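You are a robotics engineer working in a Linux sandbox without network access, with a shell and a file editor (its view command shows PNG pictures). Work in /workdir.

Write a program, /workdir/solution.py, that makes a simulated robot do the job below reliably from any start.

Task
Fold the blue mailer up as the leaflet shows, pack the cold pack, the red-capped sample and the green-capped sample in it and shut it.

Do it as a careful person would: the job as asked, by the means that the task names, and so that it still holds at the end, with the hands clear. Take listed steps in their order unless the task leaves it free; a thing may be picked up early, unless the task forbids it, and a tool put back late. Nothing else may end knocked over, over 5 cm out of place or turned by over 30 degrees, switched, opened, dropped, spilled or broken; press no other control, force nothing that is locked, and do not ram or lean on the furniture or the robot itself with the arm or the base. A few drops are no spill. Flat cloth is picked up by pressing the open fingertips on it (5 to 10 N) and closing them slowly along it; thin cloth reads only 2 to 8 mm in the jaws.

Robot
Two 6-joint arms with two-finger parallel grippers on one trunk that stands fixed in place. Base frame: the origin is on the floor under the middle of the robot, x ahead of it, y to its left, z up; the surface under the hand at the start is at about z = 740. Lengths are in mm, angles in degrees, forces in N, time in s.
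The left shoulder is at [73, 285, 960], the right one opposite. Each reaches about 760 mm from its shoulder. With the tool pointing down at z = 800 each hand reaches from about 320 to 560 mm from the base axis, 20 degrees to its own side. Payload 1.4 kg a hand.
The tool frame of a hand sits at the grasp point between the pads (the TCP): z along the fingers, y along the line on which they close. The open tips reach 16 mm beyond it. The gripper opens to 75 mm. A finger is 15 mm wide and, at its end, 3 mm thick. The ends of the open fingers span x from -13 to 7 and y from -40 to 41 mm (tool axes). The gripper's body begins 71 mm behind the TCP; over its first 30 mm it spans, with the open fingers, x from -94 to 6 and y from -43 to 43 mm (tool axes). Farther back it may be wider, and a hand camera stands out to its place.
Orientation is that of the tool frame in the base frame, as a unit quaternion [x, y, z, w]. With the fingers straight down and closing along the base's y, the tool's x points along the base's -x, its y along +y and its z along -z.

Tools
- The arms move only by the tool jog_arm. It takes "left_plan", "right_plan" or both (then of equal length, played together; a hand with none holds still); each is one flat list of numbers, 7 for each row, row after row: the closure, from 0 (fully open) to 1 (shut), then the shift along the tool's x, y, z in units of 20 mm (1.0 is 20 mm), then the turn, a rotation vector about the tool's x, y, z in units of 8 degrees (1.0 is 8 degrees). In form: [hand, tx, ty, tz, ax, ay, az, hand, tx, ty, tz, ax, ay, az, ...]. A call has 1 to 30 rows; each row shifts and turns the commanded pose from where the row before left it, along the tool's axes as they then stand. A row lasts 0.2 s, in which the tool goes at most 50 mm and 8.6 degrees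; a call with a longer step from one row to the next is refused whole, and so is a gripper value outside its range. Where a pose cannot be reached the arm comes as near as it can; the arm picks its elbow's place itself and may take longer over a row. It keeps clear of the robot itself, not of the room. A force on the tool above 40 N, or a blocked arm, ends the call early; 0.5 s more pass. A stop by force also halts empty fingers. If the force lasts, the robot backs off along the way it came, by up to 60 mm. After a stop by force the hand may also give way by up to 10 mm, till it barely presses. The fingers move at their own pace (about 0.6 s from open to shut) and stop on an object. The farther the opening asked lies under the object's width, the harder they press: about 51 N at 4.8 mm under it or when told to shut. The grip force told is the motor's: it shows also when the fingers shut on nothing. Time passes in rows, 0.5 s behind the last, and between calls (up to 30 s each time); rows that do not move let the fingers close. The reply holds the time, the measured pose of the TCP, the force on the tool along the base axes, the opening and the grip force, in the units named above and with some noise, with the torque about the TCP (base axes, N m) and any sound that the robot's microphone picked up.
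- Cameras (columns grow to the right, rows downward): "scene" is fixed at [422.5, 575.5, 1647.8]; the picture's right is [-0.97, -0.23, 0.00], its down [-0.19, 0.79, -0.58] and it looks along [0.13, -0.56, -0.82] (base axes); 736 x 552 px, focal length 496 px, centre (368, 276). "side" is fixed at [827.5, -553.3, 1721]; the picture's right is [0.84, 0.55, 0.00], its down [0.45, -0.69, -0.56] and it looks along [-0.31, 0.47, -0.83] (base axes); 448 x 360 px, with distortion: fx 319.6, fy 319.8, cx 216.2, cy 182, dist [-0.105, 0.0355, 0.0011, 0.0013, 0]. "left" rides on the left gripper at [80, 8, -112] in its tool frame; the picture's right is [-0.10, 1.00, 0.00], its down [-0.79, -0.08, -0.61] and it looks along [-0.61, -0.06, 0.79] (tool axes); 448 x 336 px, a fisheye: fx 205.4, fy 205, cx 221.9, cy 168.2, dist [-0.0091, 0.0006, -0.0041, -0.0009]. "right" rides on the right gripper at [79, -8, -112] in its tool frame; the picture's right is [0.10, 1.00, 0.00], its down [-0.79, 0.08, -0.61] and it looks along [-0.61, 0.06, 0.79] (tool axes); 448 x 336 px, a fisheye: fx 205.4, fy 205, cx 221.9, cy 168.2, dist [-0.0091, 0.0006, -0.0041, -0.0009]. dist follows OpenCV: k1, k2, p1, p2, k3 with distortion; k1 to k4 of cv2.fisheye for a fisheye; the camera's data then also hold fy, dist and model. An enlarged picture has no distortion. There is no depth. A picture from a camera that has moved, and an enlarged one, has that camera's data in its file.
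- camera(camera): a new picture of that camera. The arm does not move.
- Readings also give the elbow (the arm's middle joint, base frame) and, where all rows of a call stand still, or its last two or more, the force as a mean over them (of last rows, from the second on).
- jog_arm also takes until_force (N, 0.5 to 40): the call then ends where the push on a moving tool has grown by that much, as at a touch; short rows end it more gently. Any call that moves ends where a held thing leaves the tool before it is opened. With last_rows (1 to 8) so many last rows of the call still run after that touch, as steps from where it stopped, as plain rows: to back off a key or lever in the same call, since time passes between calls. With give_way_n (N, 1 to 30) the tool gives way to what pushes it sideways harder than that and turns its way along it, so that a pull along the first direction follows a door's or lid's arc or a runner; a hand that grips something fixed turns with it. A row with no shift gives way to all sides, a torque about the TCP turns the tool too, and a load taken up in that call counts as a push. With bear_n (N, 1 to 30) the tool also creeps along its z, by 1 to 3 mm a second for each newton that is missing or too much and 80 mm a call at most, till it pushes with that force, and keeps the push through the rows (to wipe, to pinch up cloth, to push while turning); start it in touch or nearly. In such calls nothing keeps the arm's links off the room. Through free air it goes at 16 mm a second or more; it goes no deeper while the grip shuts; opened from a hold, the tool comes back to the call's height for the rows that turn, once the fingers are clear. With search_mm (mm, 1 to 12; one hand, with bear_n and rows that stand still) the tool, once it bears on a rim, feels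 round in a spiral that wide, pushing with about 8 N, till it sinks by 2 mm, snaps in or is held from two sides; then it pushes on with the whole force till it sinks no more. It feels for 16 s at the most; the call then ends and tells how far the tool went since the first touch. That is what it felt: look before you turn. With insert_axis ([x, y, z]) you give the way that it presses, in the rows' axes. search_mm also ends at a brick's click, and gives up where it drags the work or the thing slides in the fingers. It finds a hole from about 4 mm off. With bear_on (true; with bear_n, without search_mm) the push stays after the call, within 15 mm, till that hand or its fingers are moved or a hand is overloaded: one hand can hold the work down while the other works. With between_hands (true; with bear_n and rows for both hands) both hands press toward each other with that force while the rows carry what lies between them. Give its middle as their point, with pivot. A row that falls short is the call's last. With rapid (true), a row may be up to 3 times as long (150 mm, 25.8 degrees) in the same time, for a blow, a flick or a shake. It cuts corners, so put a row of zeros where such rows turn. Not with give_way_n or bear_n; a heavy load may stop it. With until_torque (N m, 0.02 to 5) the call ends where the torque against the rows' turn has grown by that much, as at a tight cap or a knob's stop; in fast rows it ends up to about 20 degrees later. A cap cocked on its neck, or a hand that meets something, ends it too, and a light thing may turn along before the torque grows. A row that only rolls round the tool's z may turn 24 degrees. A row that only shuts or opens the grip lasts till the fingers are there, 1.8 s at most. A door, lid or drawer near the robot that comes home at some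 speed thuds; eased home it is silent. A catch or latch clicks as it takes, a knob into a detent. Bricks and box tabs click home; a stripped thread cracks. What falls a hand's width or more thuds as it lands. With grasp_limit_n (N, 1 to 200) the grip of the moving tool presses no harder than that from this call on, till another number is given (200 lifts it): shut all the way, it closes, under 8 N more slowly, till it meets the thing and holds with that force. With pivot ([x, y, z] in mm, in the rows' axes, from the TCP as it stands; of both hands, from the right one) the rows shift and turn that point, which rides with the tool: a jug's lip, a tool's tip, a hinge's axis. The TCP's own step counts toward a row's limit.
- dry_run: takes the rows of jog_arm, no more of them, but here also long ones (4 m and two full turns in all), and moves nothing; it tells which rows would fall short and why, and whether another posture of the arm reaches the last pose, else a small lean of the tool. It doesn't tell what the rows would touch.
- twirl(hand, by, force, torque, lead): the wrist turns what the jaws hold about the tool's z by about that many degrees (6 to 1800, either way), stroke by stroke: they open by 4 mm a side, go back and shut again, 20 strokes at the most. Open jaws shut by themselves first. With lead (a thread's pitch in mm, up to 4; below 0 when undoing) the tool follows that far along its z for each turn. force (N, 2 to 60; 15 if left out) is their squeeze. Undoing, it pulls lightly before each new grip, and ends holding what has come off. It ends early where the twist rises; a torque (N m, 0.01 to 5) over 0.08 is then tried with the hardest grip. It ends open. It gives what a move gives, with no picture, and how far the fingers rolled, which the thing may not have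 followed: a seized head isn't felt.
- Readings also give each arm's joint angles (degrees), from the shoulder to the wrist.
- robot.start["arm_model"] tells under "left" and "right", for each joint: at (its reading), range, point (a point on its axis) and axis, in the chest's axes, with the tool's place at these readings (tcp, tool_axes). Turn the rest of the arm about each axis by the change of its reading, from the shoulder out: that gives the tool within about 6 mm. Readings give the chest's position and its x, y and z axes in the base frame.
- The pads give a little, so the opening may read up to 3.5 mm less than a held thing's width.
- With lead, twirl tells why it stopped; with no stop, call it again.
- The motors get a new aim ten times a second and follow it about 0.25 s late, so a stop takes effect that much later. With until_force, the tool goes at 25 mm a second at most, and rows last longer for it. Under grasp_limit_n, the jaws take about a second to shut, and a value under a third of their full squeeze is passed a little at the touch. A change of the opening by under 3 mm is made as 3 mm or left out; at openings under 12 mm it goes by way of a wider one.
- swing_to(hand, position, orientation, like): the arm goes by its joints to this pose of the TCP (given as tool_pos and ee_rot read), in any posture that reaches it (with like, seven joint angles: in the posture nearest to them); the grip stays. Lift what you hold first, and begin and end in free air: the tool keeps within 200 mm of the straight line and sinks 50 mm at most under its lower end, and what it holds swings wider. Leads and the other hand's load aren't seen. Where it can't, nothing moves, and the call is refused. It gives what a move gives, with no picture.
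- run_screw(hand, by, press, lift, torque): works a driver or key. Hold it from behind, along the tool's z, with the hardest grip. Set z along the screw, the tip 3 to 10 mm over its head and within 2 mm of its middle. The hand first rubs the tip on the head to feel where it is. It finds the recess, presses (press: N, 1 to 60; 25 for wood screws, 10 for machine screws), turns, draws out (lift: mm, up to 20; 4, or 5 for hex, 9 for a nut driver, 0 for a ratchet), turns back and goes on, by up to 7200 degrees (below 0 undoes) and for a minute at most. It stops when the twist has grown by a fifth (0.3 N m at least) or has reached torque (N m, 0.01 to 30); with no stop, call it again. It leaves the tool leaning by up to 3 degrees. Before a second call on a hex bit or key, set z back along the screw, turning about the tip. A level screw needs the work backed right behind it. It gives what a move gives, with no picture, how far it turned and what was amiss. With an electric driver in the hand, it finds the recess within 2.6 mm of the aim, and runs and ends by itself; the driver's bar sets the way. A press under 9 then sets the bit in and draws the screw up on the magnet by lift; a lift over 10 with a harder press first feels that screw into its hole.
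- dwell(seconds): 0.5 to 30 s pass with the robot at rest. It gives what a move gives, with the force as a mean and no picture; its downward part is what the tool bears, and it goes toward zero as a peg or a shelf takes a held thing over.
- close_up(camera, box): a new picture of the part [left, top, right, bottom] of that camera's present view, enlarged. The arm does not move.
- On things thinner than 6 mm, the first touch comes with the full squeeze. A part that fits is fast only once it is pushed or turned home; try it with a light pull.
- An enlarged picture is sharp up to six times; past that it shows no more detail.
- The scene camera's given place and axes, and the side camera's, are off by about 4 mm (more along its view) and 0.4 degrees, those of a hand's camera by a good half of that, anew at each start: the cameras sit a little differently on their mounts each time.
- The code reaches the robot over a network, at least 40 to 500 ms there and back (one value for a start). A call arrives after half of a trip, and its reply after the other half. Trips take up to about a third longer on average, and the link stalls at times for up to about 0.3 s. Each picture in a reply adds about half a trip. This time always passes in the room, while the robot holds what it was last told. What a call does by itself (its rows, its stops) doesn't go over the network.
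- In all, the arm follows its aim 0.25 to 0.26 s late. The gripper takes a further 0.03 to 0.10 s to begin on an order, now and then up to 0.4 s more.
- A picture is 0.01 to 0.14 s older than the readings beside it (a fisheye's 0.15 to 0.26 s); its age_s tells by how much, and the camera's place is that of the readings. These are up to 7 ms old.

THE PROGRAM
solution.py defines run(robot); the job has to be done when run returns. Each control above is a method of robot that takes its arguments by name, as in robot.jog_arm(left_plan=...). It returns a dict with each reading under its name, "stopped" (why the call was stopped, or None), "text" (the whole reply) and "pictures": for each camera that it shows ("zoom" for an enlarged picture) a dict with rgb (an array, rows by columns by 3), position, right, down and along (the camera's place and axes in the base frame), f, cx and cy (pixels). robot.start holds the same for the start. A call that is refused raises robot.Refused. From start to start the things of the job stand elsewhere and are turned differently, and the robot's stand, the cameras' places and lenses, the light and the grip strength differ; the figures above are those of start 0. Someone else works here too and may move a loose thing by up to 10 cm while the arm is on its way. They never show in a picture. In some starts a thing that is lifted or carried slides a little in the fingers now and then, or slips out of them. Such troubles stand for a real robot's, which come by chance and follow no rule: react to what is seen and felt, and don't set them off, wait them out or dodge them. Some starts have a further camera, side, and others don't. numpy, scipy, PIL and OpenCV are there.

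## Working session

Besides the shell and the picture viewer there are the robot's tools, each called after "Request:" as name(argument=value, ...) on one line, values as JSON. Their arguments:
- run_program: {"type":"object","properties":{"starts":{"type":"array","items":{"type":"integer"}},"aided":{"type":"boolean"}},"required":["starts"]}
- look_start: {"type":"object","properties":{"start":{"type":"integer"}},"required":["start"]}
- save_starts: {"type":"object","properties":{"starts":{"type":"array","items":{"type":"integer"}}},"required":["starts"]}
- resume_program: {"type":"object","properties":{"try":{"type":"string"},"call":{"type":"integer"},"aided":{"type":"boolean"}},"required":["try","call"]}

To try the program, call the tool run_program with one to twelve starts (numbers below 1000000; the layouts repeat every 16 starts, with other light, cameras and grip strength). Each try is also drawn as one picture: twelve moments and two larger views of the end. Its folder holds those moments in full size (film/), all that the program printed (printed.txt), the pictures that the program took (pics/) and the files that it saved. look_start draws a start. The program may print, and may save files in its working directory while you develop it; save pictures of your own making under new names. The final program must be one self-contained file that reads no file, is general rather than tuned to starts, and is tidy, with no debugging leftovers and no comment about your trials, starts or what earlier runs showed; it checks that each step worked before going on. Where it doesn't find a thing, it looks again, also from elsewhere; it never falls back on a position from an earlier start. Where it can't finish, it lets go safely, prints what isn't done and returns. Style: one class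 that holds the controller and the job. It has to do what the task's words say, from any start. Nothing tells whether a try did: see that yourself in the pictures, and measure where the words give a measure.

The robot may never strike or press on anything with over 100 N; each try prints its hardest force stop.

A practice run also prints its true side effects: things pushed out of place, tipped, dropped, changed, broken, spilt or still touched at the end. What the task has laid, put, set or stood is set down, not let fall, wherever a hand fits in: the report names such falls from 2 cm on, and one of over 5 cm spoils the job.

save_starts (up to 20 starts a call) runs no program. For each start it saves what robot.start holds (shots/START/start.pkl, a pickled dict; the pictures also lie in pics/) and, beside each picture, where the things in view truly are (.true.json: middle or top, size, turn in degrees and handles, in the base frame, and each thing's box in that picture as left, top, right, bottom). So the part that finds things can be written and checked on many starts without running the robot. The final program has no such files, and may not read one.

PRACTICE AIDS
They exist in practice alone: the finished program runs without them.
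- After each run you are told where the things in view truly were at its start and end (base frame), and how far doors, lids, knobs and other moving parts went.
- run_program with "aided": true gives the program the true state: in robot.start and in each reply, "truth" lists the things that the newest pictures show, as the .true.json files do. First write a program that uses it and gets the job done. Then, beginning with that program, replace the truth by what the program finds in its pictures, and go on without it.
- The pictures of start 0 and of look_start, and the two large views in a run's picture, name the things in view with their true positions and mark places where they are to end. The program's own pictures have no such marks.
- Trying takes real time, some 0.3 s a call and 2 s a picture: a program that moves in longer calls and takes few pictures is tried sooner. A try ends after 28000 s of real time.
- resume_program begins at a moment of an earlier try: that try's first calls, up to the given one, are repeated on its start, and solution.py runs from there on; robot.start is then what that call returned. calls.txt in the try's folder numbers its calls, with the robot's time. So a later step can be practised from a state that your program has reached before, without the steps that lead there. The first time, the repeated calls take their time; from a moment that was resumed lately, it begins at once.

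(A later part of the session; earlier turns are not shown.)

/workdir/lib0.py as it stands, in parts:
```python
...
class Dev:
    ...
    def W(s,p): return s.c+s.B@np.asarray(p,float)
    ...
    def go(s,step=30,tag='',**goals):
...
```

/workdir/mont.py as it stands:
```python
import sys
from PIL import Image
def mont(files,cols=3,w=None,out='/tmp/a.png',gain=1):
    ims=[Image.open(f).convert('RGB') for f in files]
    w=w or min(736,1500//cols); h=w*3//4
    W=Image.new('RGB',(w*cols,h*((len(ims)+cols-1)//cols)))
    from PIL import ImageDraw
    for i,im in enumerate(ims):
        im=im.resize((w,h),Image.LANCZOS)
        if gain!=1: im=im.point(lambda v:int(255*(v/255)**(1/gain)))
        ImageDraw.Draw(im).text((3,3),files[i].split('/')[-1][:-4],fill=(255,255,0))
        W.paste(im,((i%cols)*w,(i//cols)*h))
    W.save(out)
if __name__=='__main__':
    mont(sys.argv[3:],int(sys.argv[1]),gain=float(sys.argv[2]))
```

Request:
run_program(starts=[6], aided=true)

```text
start 6: the program ran to its end; ended at 53 s after 32 calls; force stops 0; side effects: lab box is still touched; picture: runs/004_start6/film.png
truly, at the start (base frame, mm): blue mailer middle [399.0, 61.0, 741.0], turned -90.0 degrees; cold pack middle [406.0, 515.0, 748.0], turned 102.0 degrees; blue mailer inside top [403.0, 61.0, 743.0], turned -90.0 degrees; red-capped sample middle [334.0, -288.0, 748.0], turned -31.0 degrees; green-capped sample middle [502.0, -273.0, 748.0], turned -165.0 degrees; blue mailer left front ear middle [302.0, 184.0, 741.0], turned to -0.0 degrees (shut 90.0, open 0.0); blue mailer right front ear middle [302.0, -62.0, 741.0], turned to -0.0 degrees (shut 90.0, open 0.0); blue mailer front wall middle [301.0, 61.0, 741.0], turned to 0.0 degrees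 (shut 90.0, open 0.0); blue mailer left outer wall middle [399.0, 196.0, 741.0], turned to 0.0 degrees (shut 90.0, open 0.0); blue mailer left wall top middle [399.0, 236.0, 741.0], turned to 0.0 degrees (shut 90.0, open 0.0); blue mailer right outer wall middle [399.0, -74.0, 741.0], turned to 0.0 degrees (shut 90.0, open 0.0); blue mailer right wall top middle [399.0, -114.0, 741.0], turned to 0.0 degrees (shut 90.0, open 0.0); blue mailer left inner wall middle [399.0, 275.0, 741.0], turned to 0.0 degrees (shut 90.0, open 0.0); blue mailer right inner wall middle [399.0, -153.0, 741.0], turned to 0.0 degrees (shut 90.0, open 0.0); blue mailer left back ear middle [496.0, 184.0, 741.0], turned to 0.0 degrees (shut 90.0, open 0.0); blue mailer back wall middle [497.0, 61.0, 741.0], turned to -0.0 degrees (shut 90.0, open 0.0)
truly, at the end (base frame, mm): blue mailer middle [399.0, 55.0, 741.0], turned -89.0 degrees; cold pack middle [406.0, 515.0, 748.0], turned 102.0 degrees; blue mailer inside top [403.0, 55.0, 743.0], turned -89.0 degrees; red-capped sample middle [334.0, -288.0, 748.0], turned -31.0 degrees; green-capped sample middle [502.0, -273.0, 748.0], turned -165.0 degrees; blue mailer left front ear middle [300.0, 176.0, 742.0], turned to -0.0 degrees (shut 90.0, open 0.0); blue mailer front wall middle [301.0, 53.0, 742.0], turned to 0.0 degrees (shut 90.0, open 0.0); blue mailer left wall top middle [395.0, 230.0, 742.0], turned to -0.0 degrees (shut 90.0, open 0.0); blue mailer left outer wall middle [396.0, 190.0, 741.0], turned to 0.0 degrees (shut 90.0, open 0.0); blue mailer left inner wall middle [394.0, 269.0, 742.0], turned to -0.0 degrees (shut 90.0, open 0.0); blue mailer back wall middle [497.0, 58.0, 741.0], turned to -0.0 degrees (shut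 90.0, open 0.0); blue mailer right outer wall middle [402.0, -80.0, 741.0], turned to 0.0 degrees (shut 90.0, open 0.0); blue mailer right front ear middle [305.0, -69.0, 742.0], turned to -0.0 degrees (shut 90.0, open 0.0); blue mailer right back ear middle [498.0, -65.0, 742.0], turned to 0.0 degrees (shut 90.0, open 0.0); blue mailer right wall top middle [403.0, -119.0, 742.0], turned to -0.0 degrees (shut 90.0, open 0.0); blue mailer left back ear middle [493.0, 180.0, 742.0], turned to 0.0 degrees (shut 90.0, open 0.0)
truly, parts that move: blue mailer left front ear turns from 90 (shut) to 0 (open) degrees: -0 at the start, -0 to -0 on the way, -0 at the end; blue mailer right front ear turns from 90 (shut) to 0 (open) degrees: -0 at the start, -0 to -0 on the way, -0 at the end; blue mailer front wall turns from 90 (shut) to 0 (open) degrees: 0 at the start, 0 to 0 on the way, 0 at the end; blue mailer left outer wall turns from 90 (shut) to 0 (open) degrees: 0 at the start, 0 to 0 on the way, 0 at the end; blue mailer left wall top turns from 90 (shut) to 0 (open) degrees: 0 at the start, 0 to 0 on the way, -0 at the end; blue mailer right outer wall turns from 90 (shut) to 0 (open) degrees: 0 at the start, 0 to 0 on the way, 0 at the end; blue mailer right wall top turns from 90 (shut) to 0 (open) degrees: 0 at the start, 0 to 0 on the way, -0 at the end; blue mailer left inner wall turns from 90 (shut) to 0 (open) degrees: 0 at the start, 0 to 0 on the way, -0 at the end
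=-0 lo=0 ro=0 lt=0 rt=0 li=0 box [399.0, 61.0, 741.0] 0.0 t0
 l at[-97.8 180.   14.4] e[ 2.2 33.2  7.9] F[ 1. 16. 20.]   rfe=-0 lfe=-0 rbe=0 lbe=0 F=0 B=-0 lo=0 ro=0 lt=0 rt=0 li=0 box [399.0, 61.0, 741.0] 0.0 t0
 l at[-97.  152.3  15.8] e[3.  5.5 4.3] F[0. 1. 3.]   rfe=-0 lfe=-0 rbe=0 lbe=0 F=0 B=-0 lo=0 ro=0 lt=0 rt=0 li=0 box [399.0, 57.0, 742.0] 1.0 t0
 l at[-96.8 150.4  15.8] e[ 3.2  3.6 -0.7] F[1. 3. 1.]   rfe=-0 lfe=-0 rbe=0 lbe=0 F=0 B=-0 lo=0 ro=0 lt=0 rt=-0 li=-0 box [399.0, 56.0, 742.0] 1.0 t0
 l at[-99.2 149.6  16.1] e[ 0.8  2.8 -5.4] F[ 5.  1. -3.]   rfe=-0 lfe=-0 rbe=0 lbe=0 F=0 B=-0 lo=0 ro=0 lt=0 rt=-0 li=-0 box [399.0, 55.0, 742.0] 1.0 t0
 l at[-99.4 149.5  21.4] e[ 0.6  2.7 -5.1] F[ 2.  1. -1.]   rfe=-0 lfe=-0 rbe=0 lbe=0 F=0 B=-0 lo=0 ro=0 lt=0 rt=-0 li=-0 box [399.0, 55.0, 742.0] 1.0 t0
 l at[-101.3  149.8   26.2] e[-1.3  3.  -6.3] F[ 0. -1. -2.]   rfe=-0 lfe=-0 rbe=0 lbe=0 F=0 B=-0 lo=0 ro=0 lt=0 rt=-0 li=-0 box [399.0, 55.0, 742.0] 1.0 t0
 l at[-102.5  149.6   33.2] e[-2.5  2.8 -6.3] F[ 0.  1. -2.]   rfe=-0 lfe=-0 rbe=0 lbe=0 F=0 B=-0 lo=0 ro=0 lt=0 rt=-0 li=-0 box [399.0, 55.0, 742.0] 1.0 t0
 l at[-104.3  130.4   38.1] e[-4.3  3.6 -6.4] F[-1.  1. -1.]   rfe=-0 lfe=-0 rbe=0 lbe=0 F=0 B=-0 lo=0 ro=0 lt=0 rt=-0 li=-0 box [399.0, 55.0, 742.0] 1.0 t0
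back l at[-103.9  156.4   39.6] e[-3.9 -0.4 -4.9] F[ 0. -1. -1.]   rfe=-0 lfe=-0 rbe=0 lbe=0 F=0 B=-0 lo=0 ro=0 lt=0 rt=-0 li=-0 box [399.0, 55.0, 742.0] 1.0 t0
 l at[-106.2  108.7   41. ] e[-6.2  1.9 -3.5] F[ 0.  1. -2.]   rfe=-0 lfe=-0 rbe=0 lbe=0 F=0 B=-0 lo=0 ro=0 lt=0 rt=-0 li=-0 box [399.0, 55.0, 742.0] 1.0 t0
back l at[-102.4  157.    39.6] e[-2.4  0.2 -4.9] F[ 0. -0. -2.]   rfe=-0 lfe=-0 rbe=0 lbe=0 F=0 B=-0 lo=0 ro=0 lt=0 rt=-0 li=-0 box [399.0, 55.0, 742.0] 1.0 t0
 l at[-106.2   93.6   42.7] e[-6.2  1.8 -1.8] F[-0.  1.  1.]   rfe=-0 lfe=-0 rbe=0 lbe=0 F=0 B=-0 lo=0 ro=0 lt=0 rt=-0 li=-0 box [399.0, 55.0, 742.0] 1.0 t0
back l at[-100.4  157.7   41. ] e[-0.4  0.9 -3.5] F[ 1. -1. -2.]   rfe=-0 lfe=-0 rbe=0 lbe=0 F=0 B=-0 lo=0 ro=0 lt=0 rt=-0 li=-0 box [399.0, 55.0, 742.0] 1.0 t0
 l at[-104.8   78.6   44.6] e[-4.8  1.8  0.1] F[-2.  2.  1.]   rfe=-0 lfe=-0 rbe=0 lbe=0 F=0 B=-0 lo=0 ro=0 lt=0 rt=-0 li=-0 box [399.0, 55.0, 742.0] 1.0 t0
back l at[-98.2 156.8  40.9] e[ 1.8  0.  -3.6] F[ 1. -0. -1.]   rfe=-0 lfe=-0 rbe=0 lbe=0 F=0 B=-0 lo=0 ro=0 lt=-0 rt=-0 li=-0 box [399.0, 55.0, 742.0] 1.0 t0
[]
rfe=-0 lfe=-0 rbe=0 lbe=0 F=0 B=-0 lo=0 ro=0 lt=-0 rt=-0 li=-0 box [399.0, 55.0, 741.0] 1.0 t0
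```

```bash
cd /workdir; cut -c1-95 runs/004_start6/printed.txt | head -22; python3 mont.py 2 1.6 runs/004_start6/v0[1-4]*.png
```

```text
 l at[-100.7  186.7  167.5] e[-0.7 -0.1  3. ] F[ 0. -1.  2.] r at[-16.2 -35.5 179.1] e[-13.2 -1
 l at[-96.7 187.1  36.9] e[3.3 0.3 2.4] F[-2. -1.  2.] r at[-13.7 -33.   54.9] e[-10.7 -13.   1
 l at[-97.3 187.1  26.9] e[2.7 0.3 2.4] F[ 0. -0.  2.] r at[-14.  -33.3  44.8] e[-11.  -13.3  1
 l at[-98.1 187.3  19.9] e[1.9 0.5 2.4] F[ 1. -0.  3.] r at[-14.1 -33.2  36.6] e[-11.1 -13.2  1
 l at[-97.8 187.4  14.4] e[2.2 0.6 3.9] F[-0.  0.  5.] r at[-13.1 -32.6  31.6] e[-10.1 -12.6  1
 l at[-97.9 186.9  13.9] e[ 2.1  0.1 10.4] F[-3.  1. 10.] r at[-13.2 -31.9  23.5] e[-10.2 -11.9
 l at[-97.8 184.8  14.1] e[2.2 8.  7.6] F[ 2.  8. 11.]   rfe=-0 lfe=-0 rbe=0 lbe=0 F=0 B=-0 lo=
 l at[-97.8 183.3  14.2] e[ 2.2 16.5  7.7] F[-0. 10. 14.]   rfe=-0 lfe=-0 rbe=0 lbe=0 F=0 B=-0 
 l at[-97.8 182.1  14.4] e[ 2.2 20.3  7.9] F[ 3. 12. 13.]   rfe=-0 lfe=-0 rbe=0 lbe=0 F=0 B=-0 
 l at[-97.7 181.3  14.4] e[ 2.3 24.5  7.9] F[ 1. 14. 18.]   rfe=-0 lfe=-0 rbe=0 lbe=0 F=0 B=-0 
 l at[-97.7 180.6  14.5] e[ 2.3 28.8  8. ] F[ 1. 14. 18.]   rfe=-0 lfe=-0 rbe=0 lbe=0 F=0 B=-0 
 l at[-97.8 180.   14.4] e[ 2.2 33.2  7.9] F[ 1. 16. 20.]   rfe=-0 lfe=-0 rbe=0 lbe=0 F=0 B=-0 
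 l at[-97.  152.3  15.8] e[3.  5.5 4.3] F[0. 1. 3.]   rfe=-0 lfe=-0 rbe=0 lbe=0 F=0 B=-0 lo=0 r
 l at[-96.8 150.4  15.8] e[ 3.2  3.6 -0.7] F[1. 3. 1.]   rfe=-0 lfe=-0 rbe=0 lbe=0 F=0 B=-0 lo=
 l at[-99.2 149.6  16.1] e[ 0.8  2.8 -5.4] F[ 5.  1. -3.]   rfe=-0 lfe=-0 rbe=0 lbe=0 F=0 B=-0 
 l at[-99.4 149.5  21.4] e[ 0.6  2.7 -5.1] F[ 2.  1. -1.]   rfe=-0 lfe=-0 rbe=0 lbe=0 F=0 B=-0 
 l at[-101.3  149.8   26.2] e[-1.3  3.  -6.3] F[ 0. -1. -2.]   rfe=-0 lfe=-0 rbe=0 lbe=0 F=0 B=
 l at[-102.5  149.6   33.2] e[-2.5  2.8 -6.3] F[ 0.  1. -2.]   rfe=-0 lfe=-0 rbe=0 lbe=0 F=0 B=
 l at[-104.3  130.4   38.1] e[-4.3  3.6 -6.4] F[-1.  1. -1.]   rfe=-0 lfe=-0 rbe=0 lbe=0 F=0 B=
back l at[-103.9  156.4   39.6] e[-3.9 -0.4 -4.9] F[ 0. -1. -1.]   rfe=-0 lfe=-0 rbe=0 lbe=0 F=
 l at[-106.2  108.7   41. ] e[-6.2  1.9 -3.5] F[ 0.  1. -2.]   rfe=-0 lfe=-0 rbe=0 lbe=0 F=0 B=
back l at[-102.4  157.    39.6] e[-2.4  0.2 -4.9] F[ 0. -0. -2.]   rfe=-0 lfe=-0 rbe=0 lbe=0 F=
```

View /tmp/a.png

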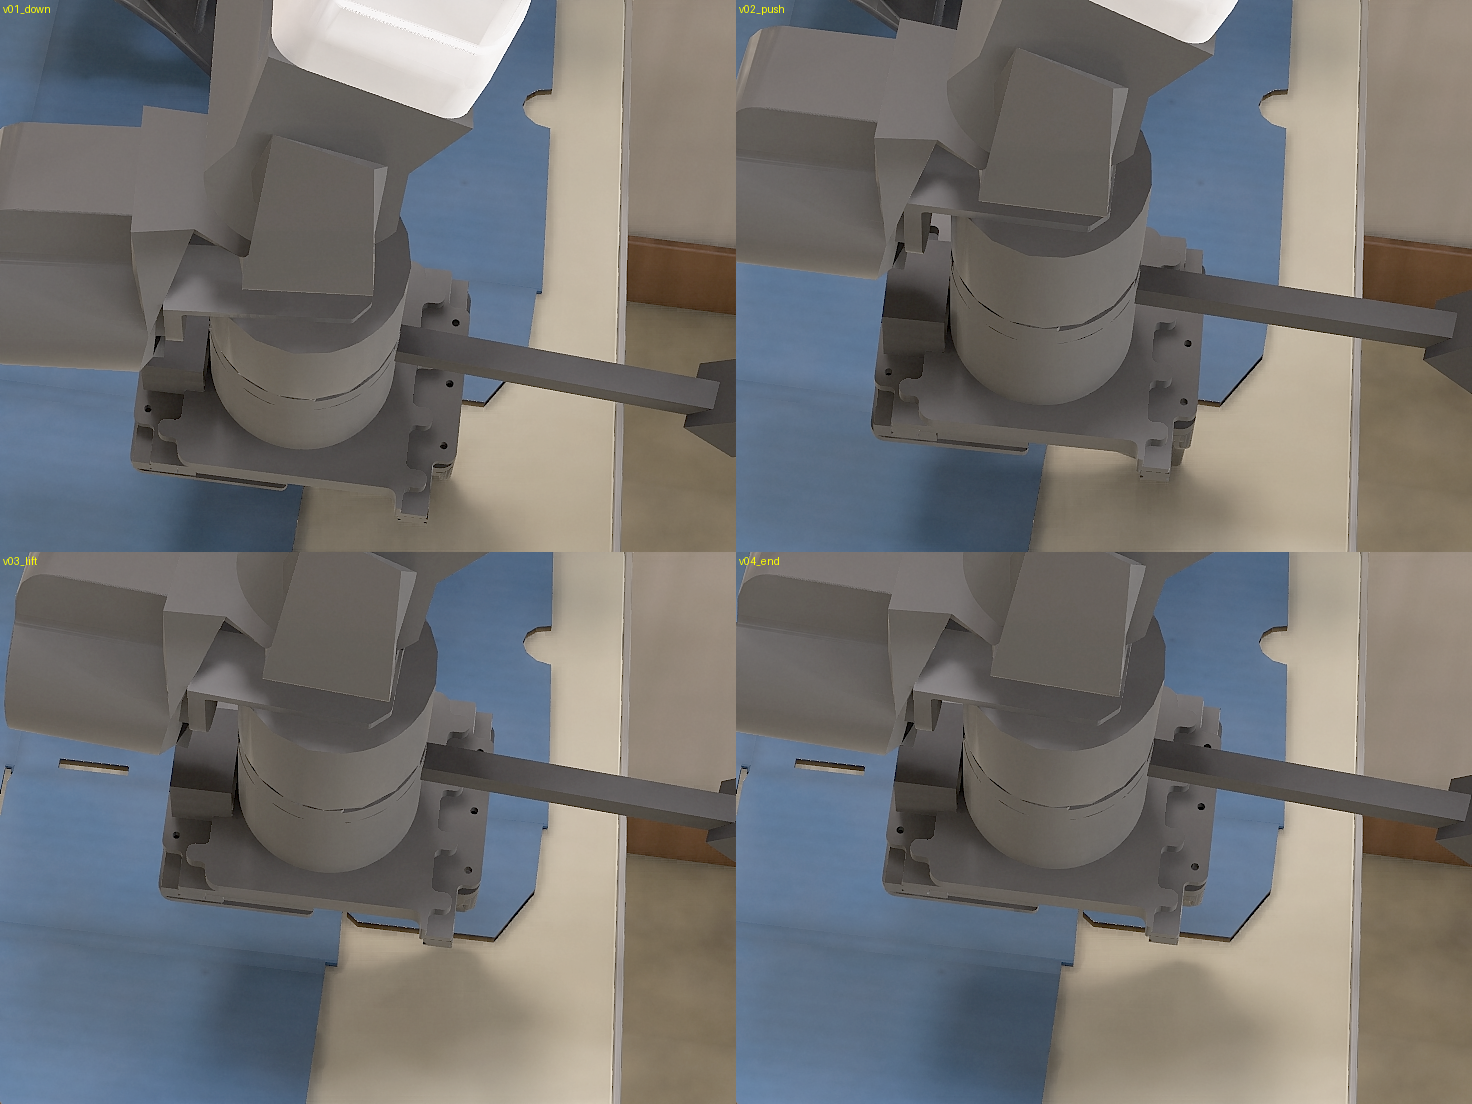

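```bash
cd /workdir; cat > fitfk.py <<'E'
import pickle,numpy as np
from scipy.spatial.transform import Rotation as Rot
np.set_printoptions(precision=3,suppress=True,linewidth=200)
for h in('left','right'):
  Z=[]
  for s in range(16):
    m=pickle.load(open(f'shots/{s}/start.pkl','rb'))['arm_model'][h]
    P=np.array(m['point']);Ax=np.array(m['axis']);q=np.radians(m['at']);t=np.array(m['tcp']);T=np.array(m['tool_axes']).T
    tgt=np.radians([0,0,0,90,0,90,0])
    for i in range(7):
        if i==2: continue
        R=Rot.from_rotvec(Ax[i]/np.linalg.norm(Ax[i])*(tgt[i]-q[i])).as_matrix()
        P[i+1:]=(P[i+1:]-P[i])@R.T+P[i];Ax[i+1:]=Ax[i+1:]@R.T;t=R@(t-P[i])+P[i];T=R@T
    Z.append(np.vstack([P,t,Ax,T.T]))
  print(h);print(np.hstack([np.mean(Z,0),np.std(Z,0)]))
E
python3 fitfk.py
```

```text
left
[[ 60.    300.    -40.9     0.      0.      0.   ]
 [ 79.994 299.972  -0.      0.035   0.024   0.   ]
 [ 79.994 299.972  -0.      0.035   0.024   0.   ]
 [ 80.007 299.983 264.016   0.031   0.029   0.026]
 [325.005 299.972 324.001   0.034   0.028   0.031]
 [399.02  299.996 363.504   0.061   0.033   0.054]
 [434.309 300.004 323.988   0.045   0.034   0.048]
 [565.295 299.983 280.003   0.054   0.027   0.055]
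 [  0.      0.     -1.      0.      0.      0.   ]
 [ -0.      1.      0.      0.      0.      0.   ]
 [  0.      0.      0.      0.      0.      0.   ]
 [ -0.      1.     -0.      0.      0.      0.   ]
 [ -0.      1.     -0.      0.      0.      0.   ]
 [  0.      0.      1.      0.      0.      0.   ]
 [ -1.      0.      0.      0.      0.      0.   ]
 [ -0.     -0.     -1.      0.      0.      0.   ]
 [  0.      1.     -0.      0.      0.      0.   ]
 [  1.     -0.     -0.      0.      0.      0.   ]]
right
[[  60.    -300.     -40.9      0.       0.       0.   ]
 [  79.993 -299.987   -0.       0.023    0.024    0.   ]
 [  79.993 -299.987   -0.       0.023    0.024    0.   ]
 [  79.996 -299.985  263.991    0.025    0.023    0.033]
 [ 325.001 -299.969  324.01     0.039    0.028    0.036]
 [ 399.009 -299.999  363.512    0.068    0.029    0.047]
 [ 434.308 -300.001  324.017    0.046    0.039    0.059]
 [ 565.31  -299.998  279.988    0.055    0.048    0.063]
 [   0.       0.       1.       0.       0.       0.   ]
 [  -0.       1.       0.       0.       0.       0.   ]
 [   0.       0.       0.       0.       0.       0.   ]
 [  -0.       1.       0.       0.       0.       0.   ]
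 [  -0.       1.       0.       0.       0.       0.   ]
 [  -0.       0.      -1.       0.       0.       0.   ]
 [   1.       0.      -0.       0.       0.       0.   ]
 [  -0.       0.      -1.       0.       0.       0.   ]
 [   0.       1.       0.       0.       0.       0.   ]
 [   1.       0.      -0.       0.       0.       0.   ]]
```

```bash
cd /workdir; cat > kin.py <<'E'
import numpy as np
from scipy.spatial.transform import Rotation as Rot
np.set_printoptions(precision=1, suppress=True, linewidth=200)
def rv(v):
    v=np.asarray(v,float); a=np.sqrt(v@v)
    if a<1e-12: return np.eye(3)
    x,y,z=v/a; K=np.array([[0,-z,y],[z,0,-x],[-y,x,0]])
    return np.eye(3)+np.sin(a)*K+(1-np.cos(a))*K@K
def rx(a): return rv([np.radians(a),0,0])
def ry(a): return rv([0,np.radians(a),0])
def rz(a): return rv([0,0,np.radians(a)])
def logr(R): return Rot.from_matrix(R).as_rotvec()
def A(*a): return np.array(a,float)
DOWN=np.diag([-1.,1,-1])
Q0=np.radians([0,0,90,0,90,0]); LIM=np.radians([[-148,173],[-88,118],[2,175],[-88,88],[2,178],[-118,118]])
def chain(h):
    s=1 if h=='left' else -1
    P=A([60,0,919],[80,0,960],[80,0,1224],[325,0,1284],[399,0,1284],[434.3,0,1284],[565.3,0,1240])+[0,300*s,0]
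    return P,A([0,0,-s],[0,1,0],[0,1,0],[0,1,0],[0,0,s],[-s,0,0])
T0=A([0,0,1],[0,1,0],[-1,0,0])
def fk(h,q,full=False):
    P,Ax=chain(h); R=np.eye(3); p=P[0].copy(); ps=[]; ax=[]
    for i in range(6):
        ps.append(p); ax.append(R@Ax[i]); R=R@rv(Ax[i]*(q[i]-Q0[i])); p=p+R@(P[i+1]-P[i])
    if not full: return p,R@T0
    ps=np.array(ps); ax=np.array(ax)
    return p,R@T0,np.vstack([np.cross(ax,p-ps).T,ax.T]),ps
def ik(h,p,R,q=None,it=40):
    q=np.radians([0,35,80,60,90,0]) if q is None else q.copy()
    Wt=A(1,1,1,200,200,200)
    for i in range(it):
        a,B,J,_=fk(h,q,True); e=np.r_[p-a,logr(R@B.T)]*Wt
        if e@e<1e-4: break
        J=J*Wt[:,None]; d=np.linalg.solve(J.T@J+np.eye(6)*(10+.02*e@e),J.T@e)
        q=np.clip(q+d,LIM[:,0],LIM[:,1])
    return q,np.linalg.norm(e)
E
cat kin.py > solution.py; sed -n '/^SH=/,$p' lib0.py >> solution.py;  cat >> solution.py <<'E'
import pickle,time
from PIL import Image
def run(robot):
    d=Dev(robot); rng=np.random.default_rng(int(d.c[0]))
    log=[]
    park={'left':A(250,420,950),'right':A(250,-420,950)}
    import io,contextlib
    with contextlib.redirect_stdout(io.StringIO()):
      d.go(left=(park['left'],DOWN),right=(park['right'],DOWN))
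      for h in('left','right'):
        s=1 if h=='left' else -1
        def rec(pic=False):
            r={k:v for k,v in d.last.items() if k!='pictures'}
            e=dict(h=h,cmd=d.cmd[h],r=r)
            if pic: e['pic']=robot.camera(camera=h)['pictures'][h]
            log.append(e)
        for k in range(14):
            while 1:
                p=d.W((rng.uniform(-100,100),s*rng.uniform(0,200),rng.uniform(60,150)))
                R=rz(rng.uniform(-80,80))@rx(rng.uniform(-30,30))@ry(rng.uniform(-30,10))@DOWN
                q=ik(h,*d.cmd[h])[0]; ok=True
                for t in np.linspace(0,1,8):
                    q,e=ik(h,d.cmd[h][0]*(1-t)+t*p,d.cmd[h][1]@rv(t*logr(d.cmd[h][1].T@R)),q)
                    ok&=e<.1 and np.all(q>LIM[:,0]+.1) and np.all(q<LIM[:,1]-.1)
                if ok: break
            d.go(**{h:(p,R)}); rec(True)
            for j in range(3):
                p=p+rng.normal(size=3)*(3,8,3)[j]
                d.go(5,**{h:(p,R)}); rec(j==1)
        d.go(**{h:(park[h],DOWN)})
    pickle.dump((robot.start,log),open('log.pkl','wb'))
E
cat > quiet.md <<'E'
E
rm quiet.md
```

```text
(no output)
```

Request:
run_program(starts=[6,0], aided=true)

```text
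start 6: the program ran to its end; ended at 173 s after 171 calls; force stops 0; side effects: none; picture: runs/005_start6/film.png
truly, at the start (base frame, mm): blue mailer middle [399.0, 61.0, 741.0], turned -90.0 degrees; cold pack middle [406.0, 515.0, 748.0], turned 102.0 degrees; blue mailer inside top [403.0, 61.0, 743.0], turned -90.0 degrees; red-capped sample middle [334.0, -288.0, 748.0], turned -31.0 degrees; green-capped sample middle [502.0, -273.0, 748.0], turned -165.0 degrees; blue mailer left front ear middle [302.0, 184.0, 741.0], turned to -0.0 degrees (shut 90.0, open 0.0); blue mailer right front ear middle [302.0, -62.0, 741.0], turned to -0.0 degrees (shut 90.0, open 0.0); blue mailer front wall middle [301.0, 61.0, 741.0], turned to 0.0 degrees (shut 90.0, open 0.0); blue mailer left outer wall middle [399.0, 196.0, 741.0], turned to 0.0 degrees (shut 90.0, open 0.0); blue mailer left wall top middle [399.0, 236.0, 741.0], turned to 0.0 degrees (shut 90.0, open 0.0); blue mailer right outer wall middle [399.0, -74.0, 741.0], turned to 0.0 degrees (shut 90.0, open 0.0); blue mailer right wall top middle [399.0, -114.0, 741.0], turned to 0.0 degrees (shut 90.0, open 0.0); blue mailer left inner wall middle [399.0, 275.0, 741.0], turned to 0.0 degrees (shut 90.0, open 0.0); blue mailer right inner wall middle [399.0, -153.0, 741.0], turned to 0.0 degrees (shut 90.0, open 0.0); blue mailer left back ear middle [496.0, 184.0, 741.0], turned to 0.0 degrees (shut 90.0, open 0.0); blue mailer back wall middle [497.0, 61.0, 741.0], turned to -0.0 degrees (shut 90.0, open 0.0)
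truly, at the end (base frame, mm): blue mailer middle [399.0, 61.0, 741.0], turned -90.0 degrees; cold pack middle [406.0, 515.0, 748.0], turned 102.0 degrees; blue mailer inside top [403.0, 61.0, 743.0], turned -90.0 degrees; red-capped sample middle [334.0, -288.0, 748.0], turned -31.0 degrees; green-capped sample middle [502.0, -273.0, 748.0], turned -165.0 degrees; blue mailer left inner wall middle [399.0, 275.0, 741.0], turned to 0.0 degrees (shut 90.0, open 0.0); blue mailer left wall top middle [399.0, 236.0, 741.0], turned to 0.0 degrees (shut 90.0, open 0.0); blue mailer left front ear middle [302.0, 184.0, 741.0], turned to -0.0 degrees (shut 90.0, open 0.0); blue mailer left outer wall middle [399.0, 196.0, 741.0], turned to 0.0 degrees (shut 90.0, open 0.0); blue mailer right inner wall middle [399.0, -153.0, 741.0], turned to 0.0 degrees (shut 90.0, open 0.0); blue mailer left back ear middle [496.0, 184.0, 741.0], turned to 0.0 degrees (shut 90.0, open 0.0); blue mailer right wall top middle [399.0, -114.0, 741.0], turned to 0.0 degrees (shut 90.0, open 0.0); blue mailer front wall middle [301.0, 61.0, 741.0], turned to 0.0 degrees (shut 90.0, open 0.0); blue mailer right front ear middle [302.0, -62.0, 741.0], turned to -0.0 degrees (shut 90.0, open 0.0); blue mailer right outer wall middle [399.0, -74.0, 741.0], turned to 0.0 degrees (shut 90.0, open 0.0)
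truly, parts that move: blue mailer left front ear turns from 90 (shut) to 0 (open) degrees: -0 at the start, -0 to -0 on the way, -0 at the end; blue mailer right front ear turns from 90 (shut) to 0 (open) degrees: -0 at the start, -0 to -0 on the way, -0 at the end; blue mailer front wall turns from 90 (shut) to 0 (open) degrees: 0 at the start, 0 to 0 on the way, 0 at the end; blue mailer left outer wall turns from 90 (shut) to 0 (open) degrees: 0 at the start, 0 to 0 on the way, 0 at the end; blue mailer left wall top turns from 90 (shut) to 0 (open) degrees: 0 at the start, 0 to 0 on the way, 0 at the end; blue mailer right outer wall turns from 90 (shut) to 0 (open) degrees: 0 at the start, 0 to 0 on the way, 0 at the end; blue mailer right wall top turns from 90 (shut) to 0 (open) degrees: 0 at the start, 0 to 0 on the way, 0 at the end; blue mailer left inner wall turns from 90 (shut) to 0 (open) degrees: 0 at the start, 0 to 0 on the way, 0 at the end

start 0: the program ran to its end; ended at 166 s after 171 calls; force stops 0; side effects: none; picture: runs/005_start0/film.png
truly, at the start (base frame, mm): blue mailer middle [435.0, -135.0, 741.0], turned -94.0 degrees; cold pack middle [475.0, 343.0, 748.0], turned 33.0 degrees; blue mailer inside top [439.0, -135.0, 743.0], turned -94.0 degrees; red-capped sample middle [439.0, -497.0, 748.0], turned 157.0 degrees; green-capped sample middle [550.0, -421.0, 748.0], turned 62.0 degrees; blue mailer right front ear middle [330.0, -250.0, 741.0], turned to -0.0 degrees (shut 90.0, open 0.0); blue mailer left front ear middle [347.0, -6.0, 741.0], turned to -0.0 degrees (shut 90.0, open 0.0); blue mailer right wall top middle [423.0, -309.0, 741.0], turned to 0.0 degrees (shut 90.0, open 0.0); blue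 mailer right inner wall middle [420.0, -348.0, 741.0], turned to 0.0 degrees (shut 90.0, open 0.0); blue mailer right outer wall middle [425.0, -269.0, 741.0], turned to 0.0 degrees (shut 90.0, open 0.0); blue mailer front wall middle [337.0, -128.0, 741.0], turned to 0.0 degrees (shut 90.0, open 0.0); blue mailer left outer wall middle [444.0, 0.0, 741.0], turned to 0.0 degrees (shut 90.0, open 0.0); blue mailer left wall top middle [447.0, 40.0, 741.0], turned to 0.0 degrees (shut 90.0, open 0.0); blue mailer right back ear middle [523.0, -264.0, 741.0], turned to 0.0 degrees (shut 90.0, open 0.0); blue mailer left inner wall middle [450.0, 79.0, 741.0], turned to 0.0 degrees (shut 90.0, open 0.0); blue mailer back wall middle [533.0, -141.0, 741.0], turned to -0.0 degrees (shut 90.0, open 0.0)
truly, at the end (base frame, mm): blue mailer middle [435.0, -135.0, 741.0], turned -94.0 degrees; cold pack middle [475.0, 343.0, 748.0], turned 33.0 degrees; blue mailer inside top [439.0, -135.0, 743.0], turned -94.0 degrees; red-capped sample middle [439.0, -497.0, 748.0], turned 157.0 degrees; green-capped sample middle [550.0, -421.0, 748.0], turned 62.0 degrees; blue mailer right inner wall middle [420.0, -348.0, 741.0], turned to 0.0 degrees (shut 90.0, open 0.0); blue mailer right front ear middle [330.0, -250.0, 741.0], turned to -0.0 degrees (shut 90.0, open 0.0); blue mailer right wall top middle [423.0, -309.0, 741.0], turned to 0.0 degrees (shut 90.0, open 0.0); blue mailer right outer wall middle [425.0, -269.0, 741.0], turned to 0.0 degrees (shut 90.0, open 0.0); blue mailer front wall middle [337.0, -128.0, 741.0], turned to 0.0 degrees (shut 90.0, open 0.0); blue mailer right back ear middle [523.0, -264.0, 741.0], turned to 0.0 degrees (shut 90.0, open 0.0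); blue mailer back wall middle [533.0, -141.0, 741.0], turned to -0.0 degrees (shut 90.0, open 0.0); blue mailer left inner wall middle [450.0, 79.0, 741.0], turned to 0.0 degrees (shut 90.0, open 0.0); blue mailer right lid wing middle [621.0, -262.0, 741.0], turned to 0.0 degrees (shut 90.0, open 0.0)
truly, parts that move: blue mailer right front ear turns from 90 (shut) to 0 (open) degrees: -0 at the start, -0 to -0 on the way, -0 at the end; blue mailer left front ear turns from 90 (shut) to 0 (open) degrees: -0 at the start, -0 to -0 on the way, -0 at the end; blue mailer right wall top turns from 90 (shut) to 0 (open) degrees: 0 at the start, 0 to 0 on the way, 0 at the end; blue mailer right inner wall turns from 90 (shut) to 0 (open) degrees: 0 at the start, 0 to 0 on the way, 0 at the end; blue mailer right outer wall turns from 90 (shut) to 0 (open) degrees: 0 at the start, 0 to 0 on the way, 0 at the end; blue mailer front wall turns from 90 (shut) to 0 (open) degrees: 0 at the start, 0 to 0 on the way, 0 at the end; blue mailer left outer wall turns from 90 (shut) to 0 (open) degrees: 0 at the start, 0 to 0 on the way, 0 at the end; blue mailer left wall top turns from 90 (shut) to 0 (open) degrees: 0 at the start, 0 to 0 on the way, 0 at the end
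```

```bash
cd /workdir; cat > id1.py <<'E'
import pickle
from kin import *
import sys
for run in sys.argv[1:]:
  st,log=pickle.load(open(f'runs/{run}/log.pkl','rb'))
  for h in('left','right'):
    L=[e for e in log if e['h']==h]; E=[];TA=[];D=[];prev=None;fe=[]
    for e in L:
        r=e['r']; q=np.radians(np.delete(r[h+'_joint angles'],2))
        p=np.array(r[h+'_tool_pos']);R=Rot.from_quat(r[h+'_ee_rot']).as_matrix()
        a,B,J,_=fk(h,q,True); fe.append(np.r_[a-p,np.degrees(logr(B@R.T))])
        qc,_=ik(h,*e['cmd'],q)
        tau=J.T@np.r_[np.array(r[h+'_force'])/1000,r[h+'_ft_torque']]
        E.append(np.degrees(q-qc));TA.append(tau);D.append(np.degrees(qc-prev) if prev is not None else 0*q);prev=qc
    E,TA,D=map(np.array,(E,TA,D))
    np.set_printoptions(precision=2)
    print(run,h,'fk',np.std(fe,0),np.mean(fe,0))
    for j in range(6):
        k,b=np.polyfit(E[:,j],TA[:,j],1); res=np.std(TA[:,j]-k*E[:,j]-b)
        up=D[:,j]>3;dn=D[:,j]<-3
        print(j,f'Kp {k*57.3:.0f} b {b:.2f} res {res:.2f} | up {E[up,j].mean():.2f}+-{E[up,j].std():.2f} dn {E[dn,j].mean():.2f}+-{E[dn,j].std():.2f} range {E[:,j].min():.2f} {E[:,j].max():.2f}')
E
python3 id1.py 005_start6 005_start0
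```

```text
005_start6 left fk [0.22 0.21 0.26 0.06 0.07 0.06] [ 0.04  0.04  0.03 -0.01 -0.02  0.  ]
0 Kp 45 b -0.15 res 0.36 | up -0.23+-0.10 dn 0.39+-0.13 range -0.38 0.60
1 Kp -16 b 0.17 res 0.37 | up -0.96+-0.14 dn 0.80+-0.21 range -1.25 1.08
2 Kp 97 b -0.24 res 0.76 | up -0.48+-0.18 dn 0.74+-0.53 range -0.83 1.33
3 Kp -40 b 0.16 res 0.79 | up -0.27+-0.49 dn 0.52+-0.66 range -1.07 1.36
4 Kp 3 b 0.03 res 0.15 | up -0.55+-0.17 dn 0.52+-0.24 range -0.87 0.92
5 Kp 6 b 0.01 res 0.12 | up -0.51+-0.14 dn 0.46+-0.13 range -0.74 0.71
005_start6 right fk [0.25 0.21 0.24 0.05 0.06 0.07] [-0.01  0.03  0.01 -0.    0.01 -0.  ]
0 Kp 23 b 0.04 res 0.37 | up -0.18+-0.13 dn 0.19+-0.11 range -0.36 0.42
1 Kp -27 b 0.42 res 0.52 | up -0.70+-0.34 dn 1.09+-0.09 range -1.32 1.81
2 Kp 103 b 0.18 res 1.04 | up -0.52+-0.31 dn 0.45+-0.73 range -1.38 1.82
3 Kp -57 b 0.20 res 0.96 | up -0.61+-0.54 dn 0.68+-0.38 range -1.30 1.27
4 Kp 4 b -0.00 res 0.13 | up -0.55+-0.08 dn 0.62+-0.04 range -0.65 0.75
5 Kp 14 b -0.04 res 0.13 | up -0.30+-0.14 dn 0.39+-0.13 range -0.62 0.71
005_start0 left fk [0.2  0.25 0.29 0.07 0.06 0.05] [ 0.02  0.07 -0.01  0.01  0.   -0.  ]
0 Kp 55 b -0.07 res 0.38 | up -0.19+-0.10 dn 0.19+-0.11 range -0.37 0.48
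1 Kp -33 b 0.41 res 0.57 | up -0.92+-0.47 dn 0.49+-0.79 range -2.19 1.46
2 Kp 76 b 0.10 res 1.42 | up -0.28+-0.45 dn 1.03+-0.94 range -1.14 3.21
3 Kp -88 b -0.03 res 1.15 | up -0.61+-0.43 dn 0.17+-0.48 range -2.05 0.99
4 Kp 0 b 0.03 res 0.13 | up -0.46+-0.14 dn 0.54+-0.15 range -0.67 0.71
5 Kp 13 b -0.01 res 0.18 | up -0.51+-0.18 dn 0.41+-0.13 range -0.73 0.65
005_start0 right fk [0.23 0.23 0.24 0.06 0.07 0.06] [-0.06 -0.04 -0.04  0.   -0.   -0.01]
0 Kp 45 b -0.02 res 0.34 | up -0.28+-0.14 dn 0.20+-0.09 range -0.54 0.51
1 Kp -21 b 0.05 res 0.57 | up -0.93+-0.30 dn 0.74+-0.13 range -1.47 1.08
2 Kp 94 b -0.33 res 0.97 | up -0.13+-0.26 dn 0.94+-0.81 range -0.56 2.50
3 Kp -62 b -0.16 res 0.85 | up -0.86+-0.56 dn 0.04+-0.46 range -1.88 0.75
4 Kp 2 b -0.01 res 0.16 | up -0.57+-0.12 dn 0.57+-0.19 range -0.77 0.97
5 Kp 7 b 0.02 res 0.13 | up -0.76+-0.14 dn 0.36+-0.21 range -0.98 0.77
```

```bash
cd /workdir; cat > id2.py <<'E'
import pickle
from kin import *
import sys, matplotlib
E
cat > id2.py <<'E'
import pickle
from kin import *
import sys
run,h=sys.argv[1:3]
st,log=pickle.load(open(f'runs/{run}/log.pkl','rb'))
L=[e for e in log if e['h']==h];prev=None
for e in L[:32]:
    r=e['r']; q=np.radians(np.delete(r[h+'_joint angles'],2))
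    qc,_=ik(h,*e['cmd'],q)
    print(np.degrees(qc-prev) if prev is not None else 0*q, np.degrees(q-qc),np.array(r[h+'_tool_pos'])-e['cmd'][0],r[h+'_force']);prev=qc
E
python3 id2.py 005_start0 left
```

```text
[0. 0. 0. 0. 0. 0.] [-0.2 -0.6  0.4  0.2 -0.5 -0.4] [-1.2  1.6  2.6] [0.2, 0.4, 0.5]
[-0.6  0.9 -1.2  0.3 -0.3 -0.5] [ 0.2 -0.6  0.6 -0.1 -0.2  0. ] [-2.3 -1.4  2.9] [-3.2, 1.6, -0.8]
[-0.9  1.8 -1.9  0.1 -0.5 -0.8] [ 0.3 -0.9  0.8 -0.3  0.2  0.3] [-2.4 -1.1  3.7] [-7.1, 2.9, 0.4]
[ 0.1 -1.   1.7 -0.8  0.   0.1] [ 0.2 -0.  -0.7  0.3  0.2  0.2] [ 1.5 -3.1  3.8] [2.8, -1.4, 0.8]
[ 12.1  13.4 -38.2  57.3   3.  -41. ] [-0.1 -1.   1.1 -0.5 -0.4  0.6] [-0.8 -0.3  3.5] [-7.5, 9.0, -1.7]
[ 0.  -2.8  4.2 -1.4  0.   0. ] [-0.1  1.5 -0.3  0.3 -0.4  0.6] [ -2.5   1.2 -10. ] [5.4, -5.3, 0.8]
[ 0.3 -3.7  7.9 -4.2  0.   0.3] [-0.1  1.1 -0.3  0.4 -0.4  0.3] [-1.6  1.5 -6.6] [7.4, -5.8, 0.2]
[ 0.3 -2.1  3.5 -1.4  0.   0.3] [-0.3  1.  -0.5  0.6 -0.4  0. ] [-1.   1.9 -5.7] [4.8, -5.2, 0.3]
[ -3.2 -22.2  47.7 -42.1   5.5  72.4] [ 0.   0.9 -0.7  0.6 -0.7 -0.6] [-2.4 -0.9 -3.8] [4.5, -3.1, -0.6]
[-0.2 -0.2  0.2 -0.  -0.1 -0.2] [ 0.1  1.2 -0.7  0.5 -0.6 -0.4] [-2.1 -1.5 -4.6] [3.1, -2.5, -1.0]
[-0.5 -0.  -2.2  2.1 -0.1 -0.5] [ 0.3  1.   0.6 -0.6 -0.5 -0. ] [-5.4 -0.  -9.4] [-0.5, -0.1, -2.7]
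[ 0.7  0.6 -1.6  1.1  0.2  0.6] [-0.1  0.4  0.7 -0.7 -0.4 -0.3] [-2.4  0.9 -5.5] [-1.0, 0.6, -0.8]
[ -9.4  11.4 -28.9  16.1  -5.9 -64.3] [ 0.3 -0.8  0.5 -0.5  0.4  0.3] [-0.1 -1.1  4. ] [-8.1, 5.9, -2.3]
[ 0.2  0.6 -0.8  0.2  0.1  0.2] [-0.  -0.9  0.8 -0.6  0.3  0.1] [0.4 0.4 3.6] [-4.1, 1.9, -0.6]
[ 0.1 -1.5  0.9  0.7  0.   0.1] [ 0.1  0.6 -0.1 -0.6  0.3  0. ] [ 2.5 -1.  -3.4] [1.8, -1.4, -0.6]
[ 0.3 -1.2  1.2 -0.   0.1  0.3] [-0.1  1.3 -0.5 -0.5  0.2 -0.2] [ 3.8 -0.3 -6.7] [5.0, -2.9, -0.4]
[  3.4  19.7 -33.   31.2  -2.7 -28.5] [-0.3 -1.1  1.1 -0.7  0.4  0.5] [1.8 2.8 4.3] [-7.1, 6.4, -1.6]
[ 0.2 -2.9  4.6 -1.7  0.   0.2] [ 0.   1.4 -0.8  0.5  0.4  0.3] [-0.2  1.5 -7.4] [5.6, -3.3, 0.0]
[ 0.7 -1.  -0.7  1.6  0.   0.7] [-0.2  1.4 -0.  -0.5  0.4 -0.4] [ 2.2  2.2 -9.9] [1.9, 0.2, -0.6]
[ 0.   0.1 -0.9  0.7  0.   0. ] [-0.2  1.1  0.7 -0.7  0.4 -0.4] [  0.9   2.8 -11.2] [1.1, 0.2, -1.7]
[  3.   15.   -5.3 -22.3 -31.5  10.6] [-0.  -1.6  1.9 -0.7  0.7 -0.2] [-0.   2.2  4.4] [-4.0, 3.4, 0.9]
[ 0.7 -1.5  2.9 -1.8  0.2  0.9] [-0.2 -0.2  0.1 -0.   0.5 -0.3] [2.3 2.1 0.6] [2.7, -1.6, 0.1]
[ -0.9   6.2 -13.5   7.8  -0.2  -1. ] [ 0.3 -1.6  2.1 -1.3  0.7  0.5] [-0.4 -1.8  4.9] [-8.0, 5.2, -0.4]
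[ 0.1  2.6 -4.8  2.2  0.   0.1] [ 0.2 -2.2  3.2 -2.   0.7  0.4] [ 0.4 -1.5  4.5] [-6.1, 3.2, 0.1]
[ -2.  -35.6  66.9 -43.7  19.3  69.2] [ 0.2  1.2 -0.8  0.5 -0.3 -0.4] [-2.6 -1.9 -6. ] [2.4, -1.9, -0.2]
[-0.2  0.4 -0.6  0.2 -0.1 -0.1] [ 0.3  0.8 -0.2  0.3 -0.4 -0.4] [-4.2 -1.2 -5.6] [-0.5, 1.3, -1.4]
[-0.9  0.4 -2.   1.8 -0.4 -0.8] [ 0.5  0.4  0.7 -0.5 -0.1  0.3] [-5.4 -1.2 -6.1] [-3.3, 2.1, -0.8]
[-0.3 -1.5  2.1 -0.6 -0.1 -0.3] [ 0.3  1.2 -0.5  0.1  0.1  0.5] [-2.1 -2.5 -6.5] [4.1, -2.6, -1.3]
[  3.9  15.8 -39.6  53.5  37.   50.4] [-0.3 -0.9  0.6 -0.5 -0.6 -0.6] [ 0.6 -0.2  4.5] [-4.6, 5.0, -1.4]
[-0.2  0.8 -3.1  2.2  0.  -0.2] [-0.1 -1.2  1.1 -0.9 -0.6 -0.4] [-0.  -1.1  4.7] [-6.2, 5.9, -1.8]
[-0.6  1.   0.5 -1.8  0.  -0.7] [ 0.2 -1.1  0.6  0.2 -0.7  0.2] [-3.3 -1.9  5.4] [-5.8, 4.1, -1.3]
[ 0.1  0.4 -0.6  0.3 -0.   0.1] [ 0.2 -1.2  1.  -0.1 -0.6  0.1] [-3.5 -1.5  4.7] [-3.4, 3.0, 0.0]
```

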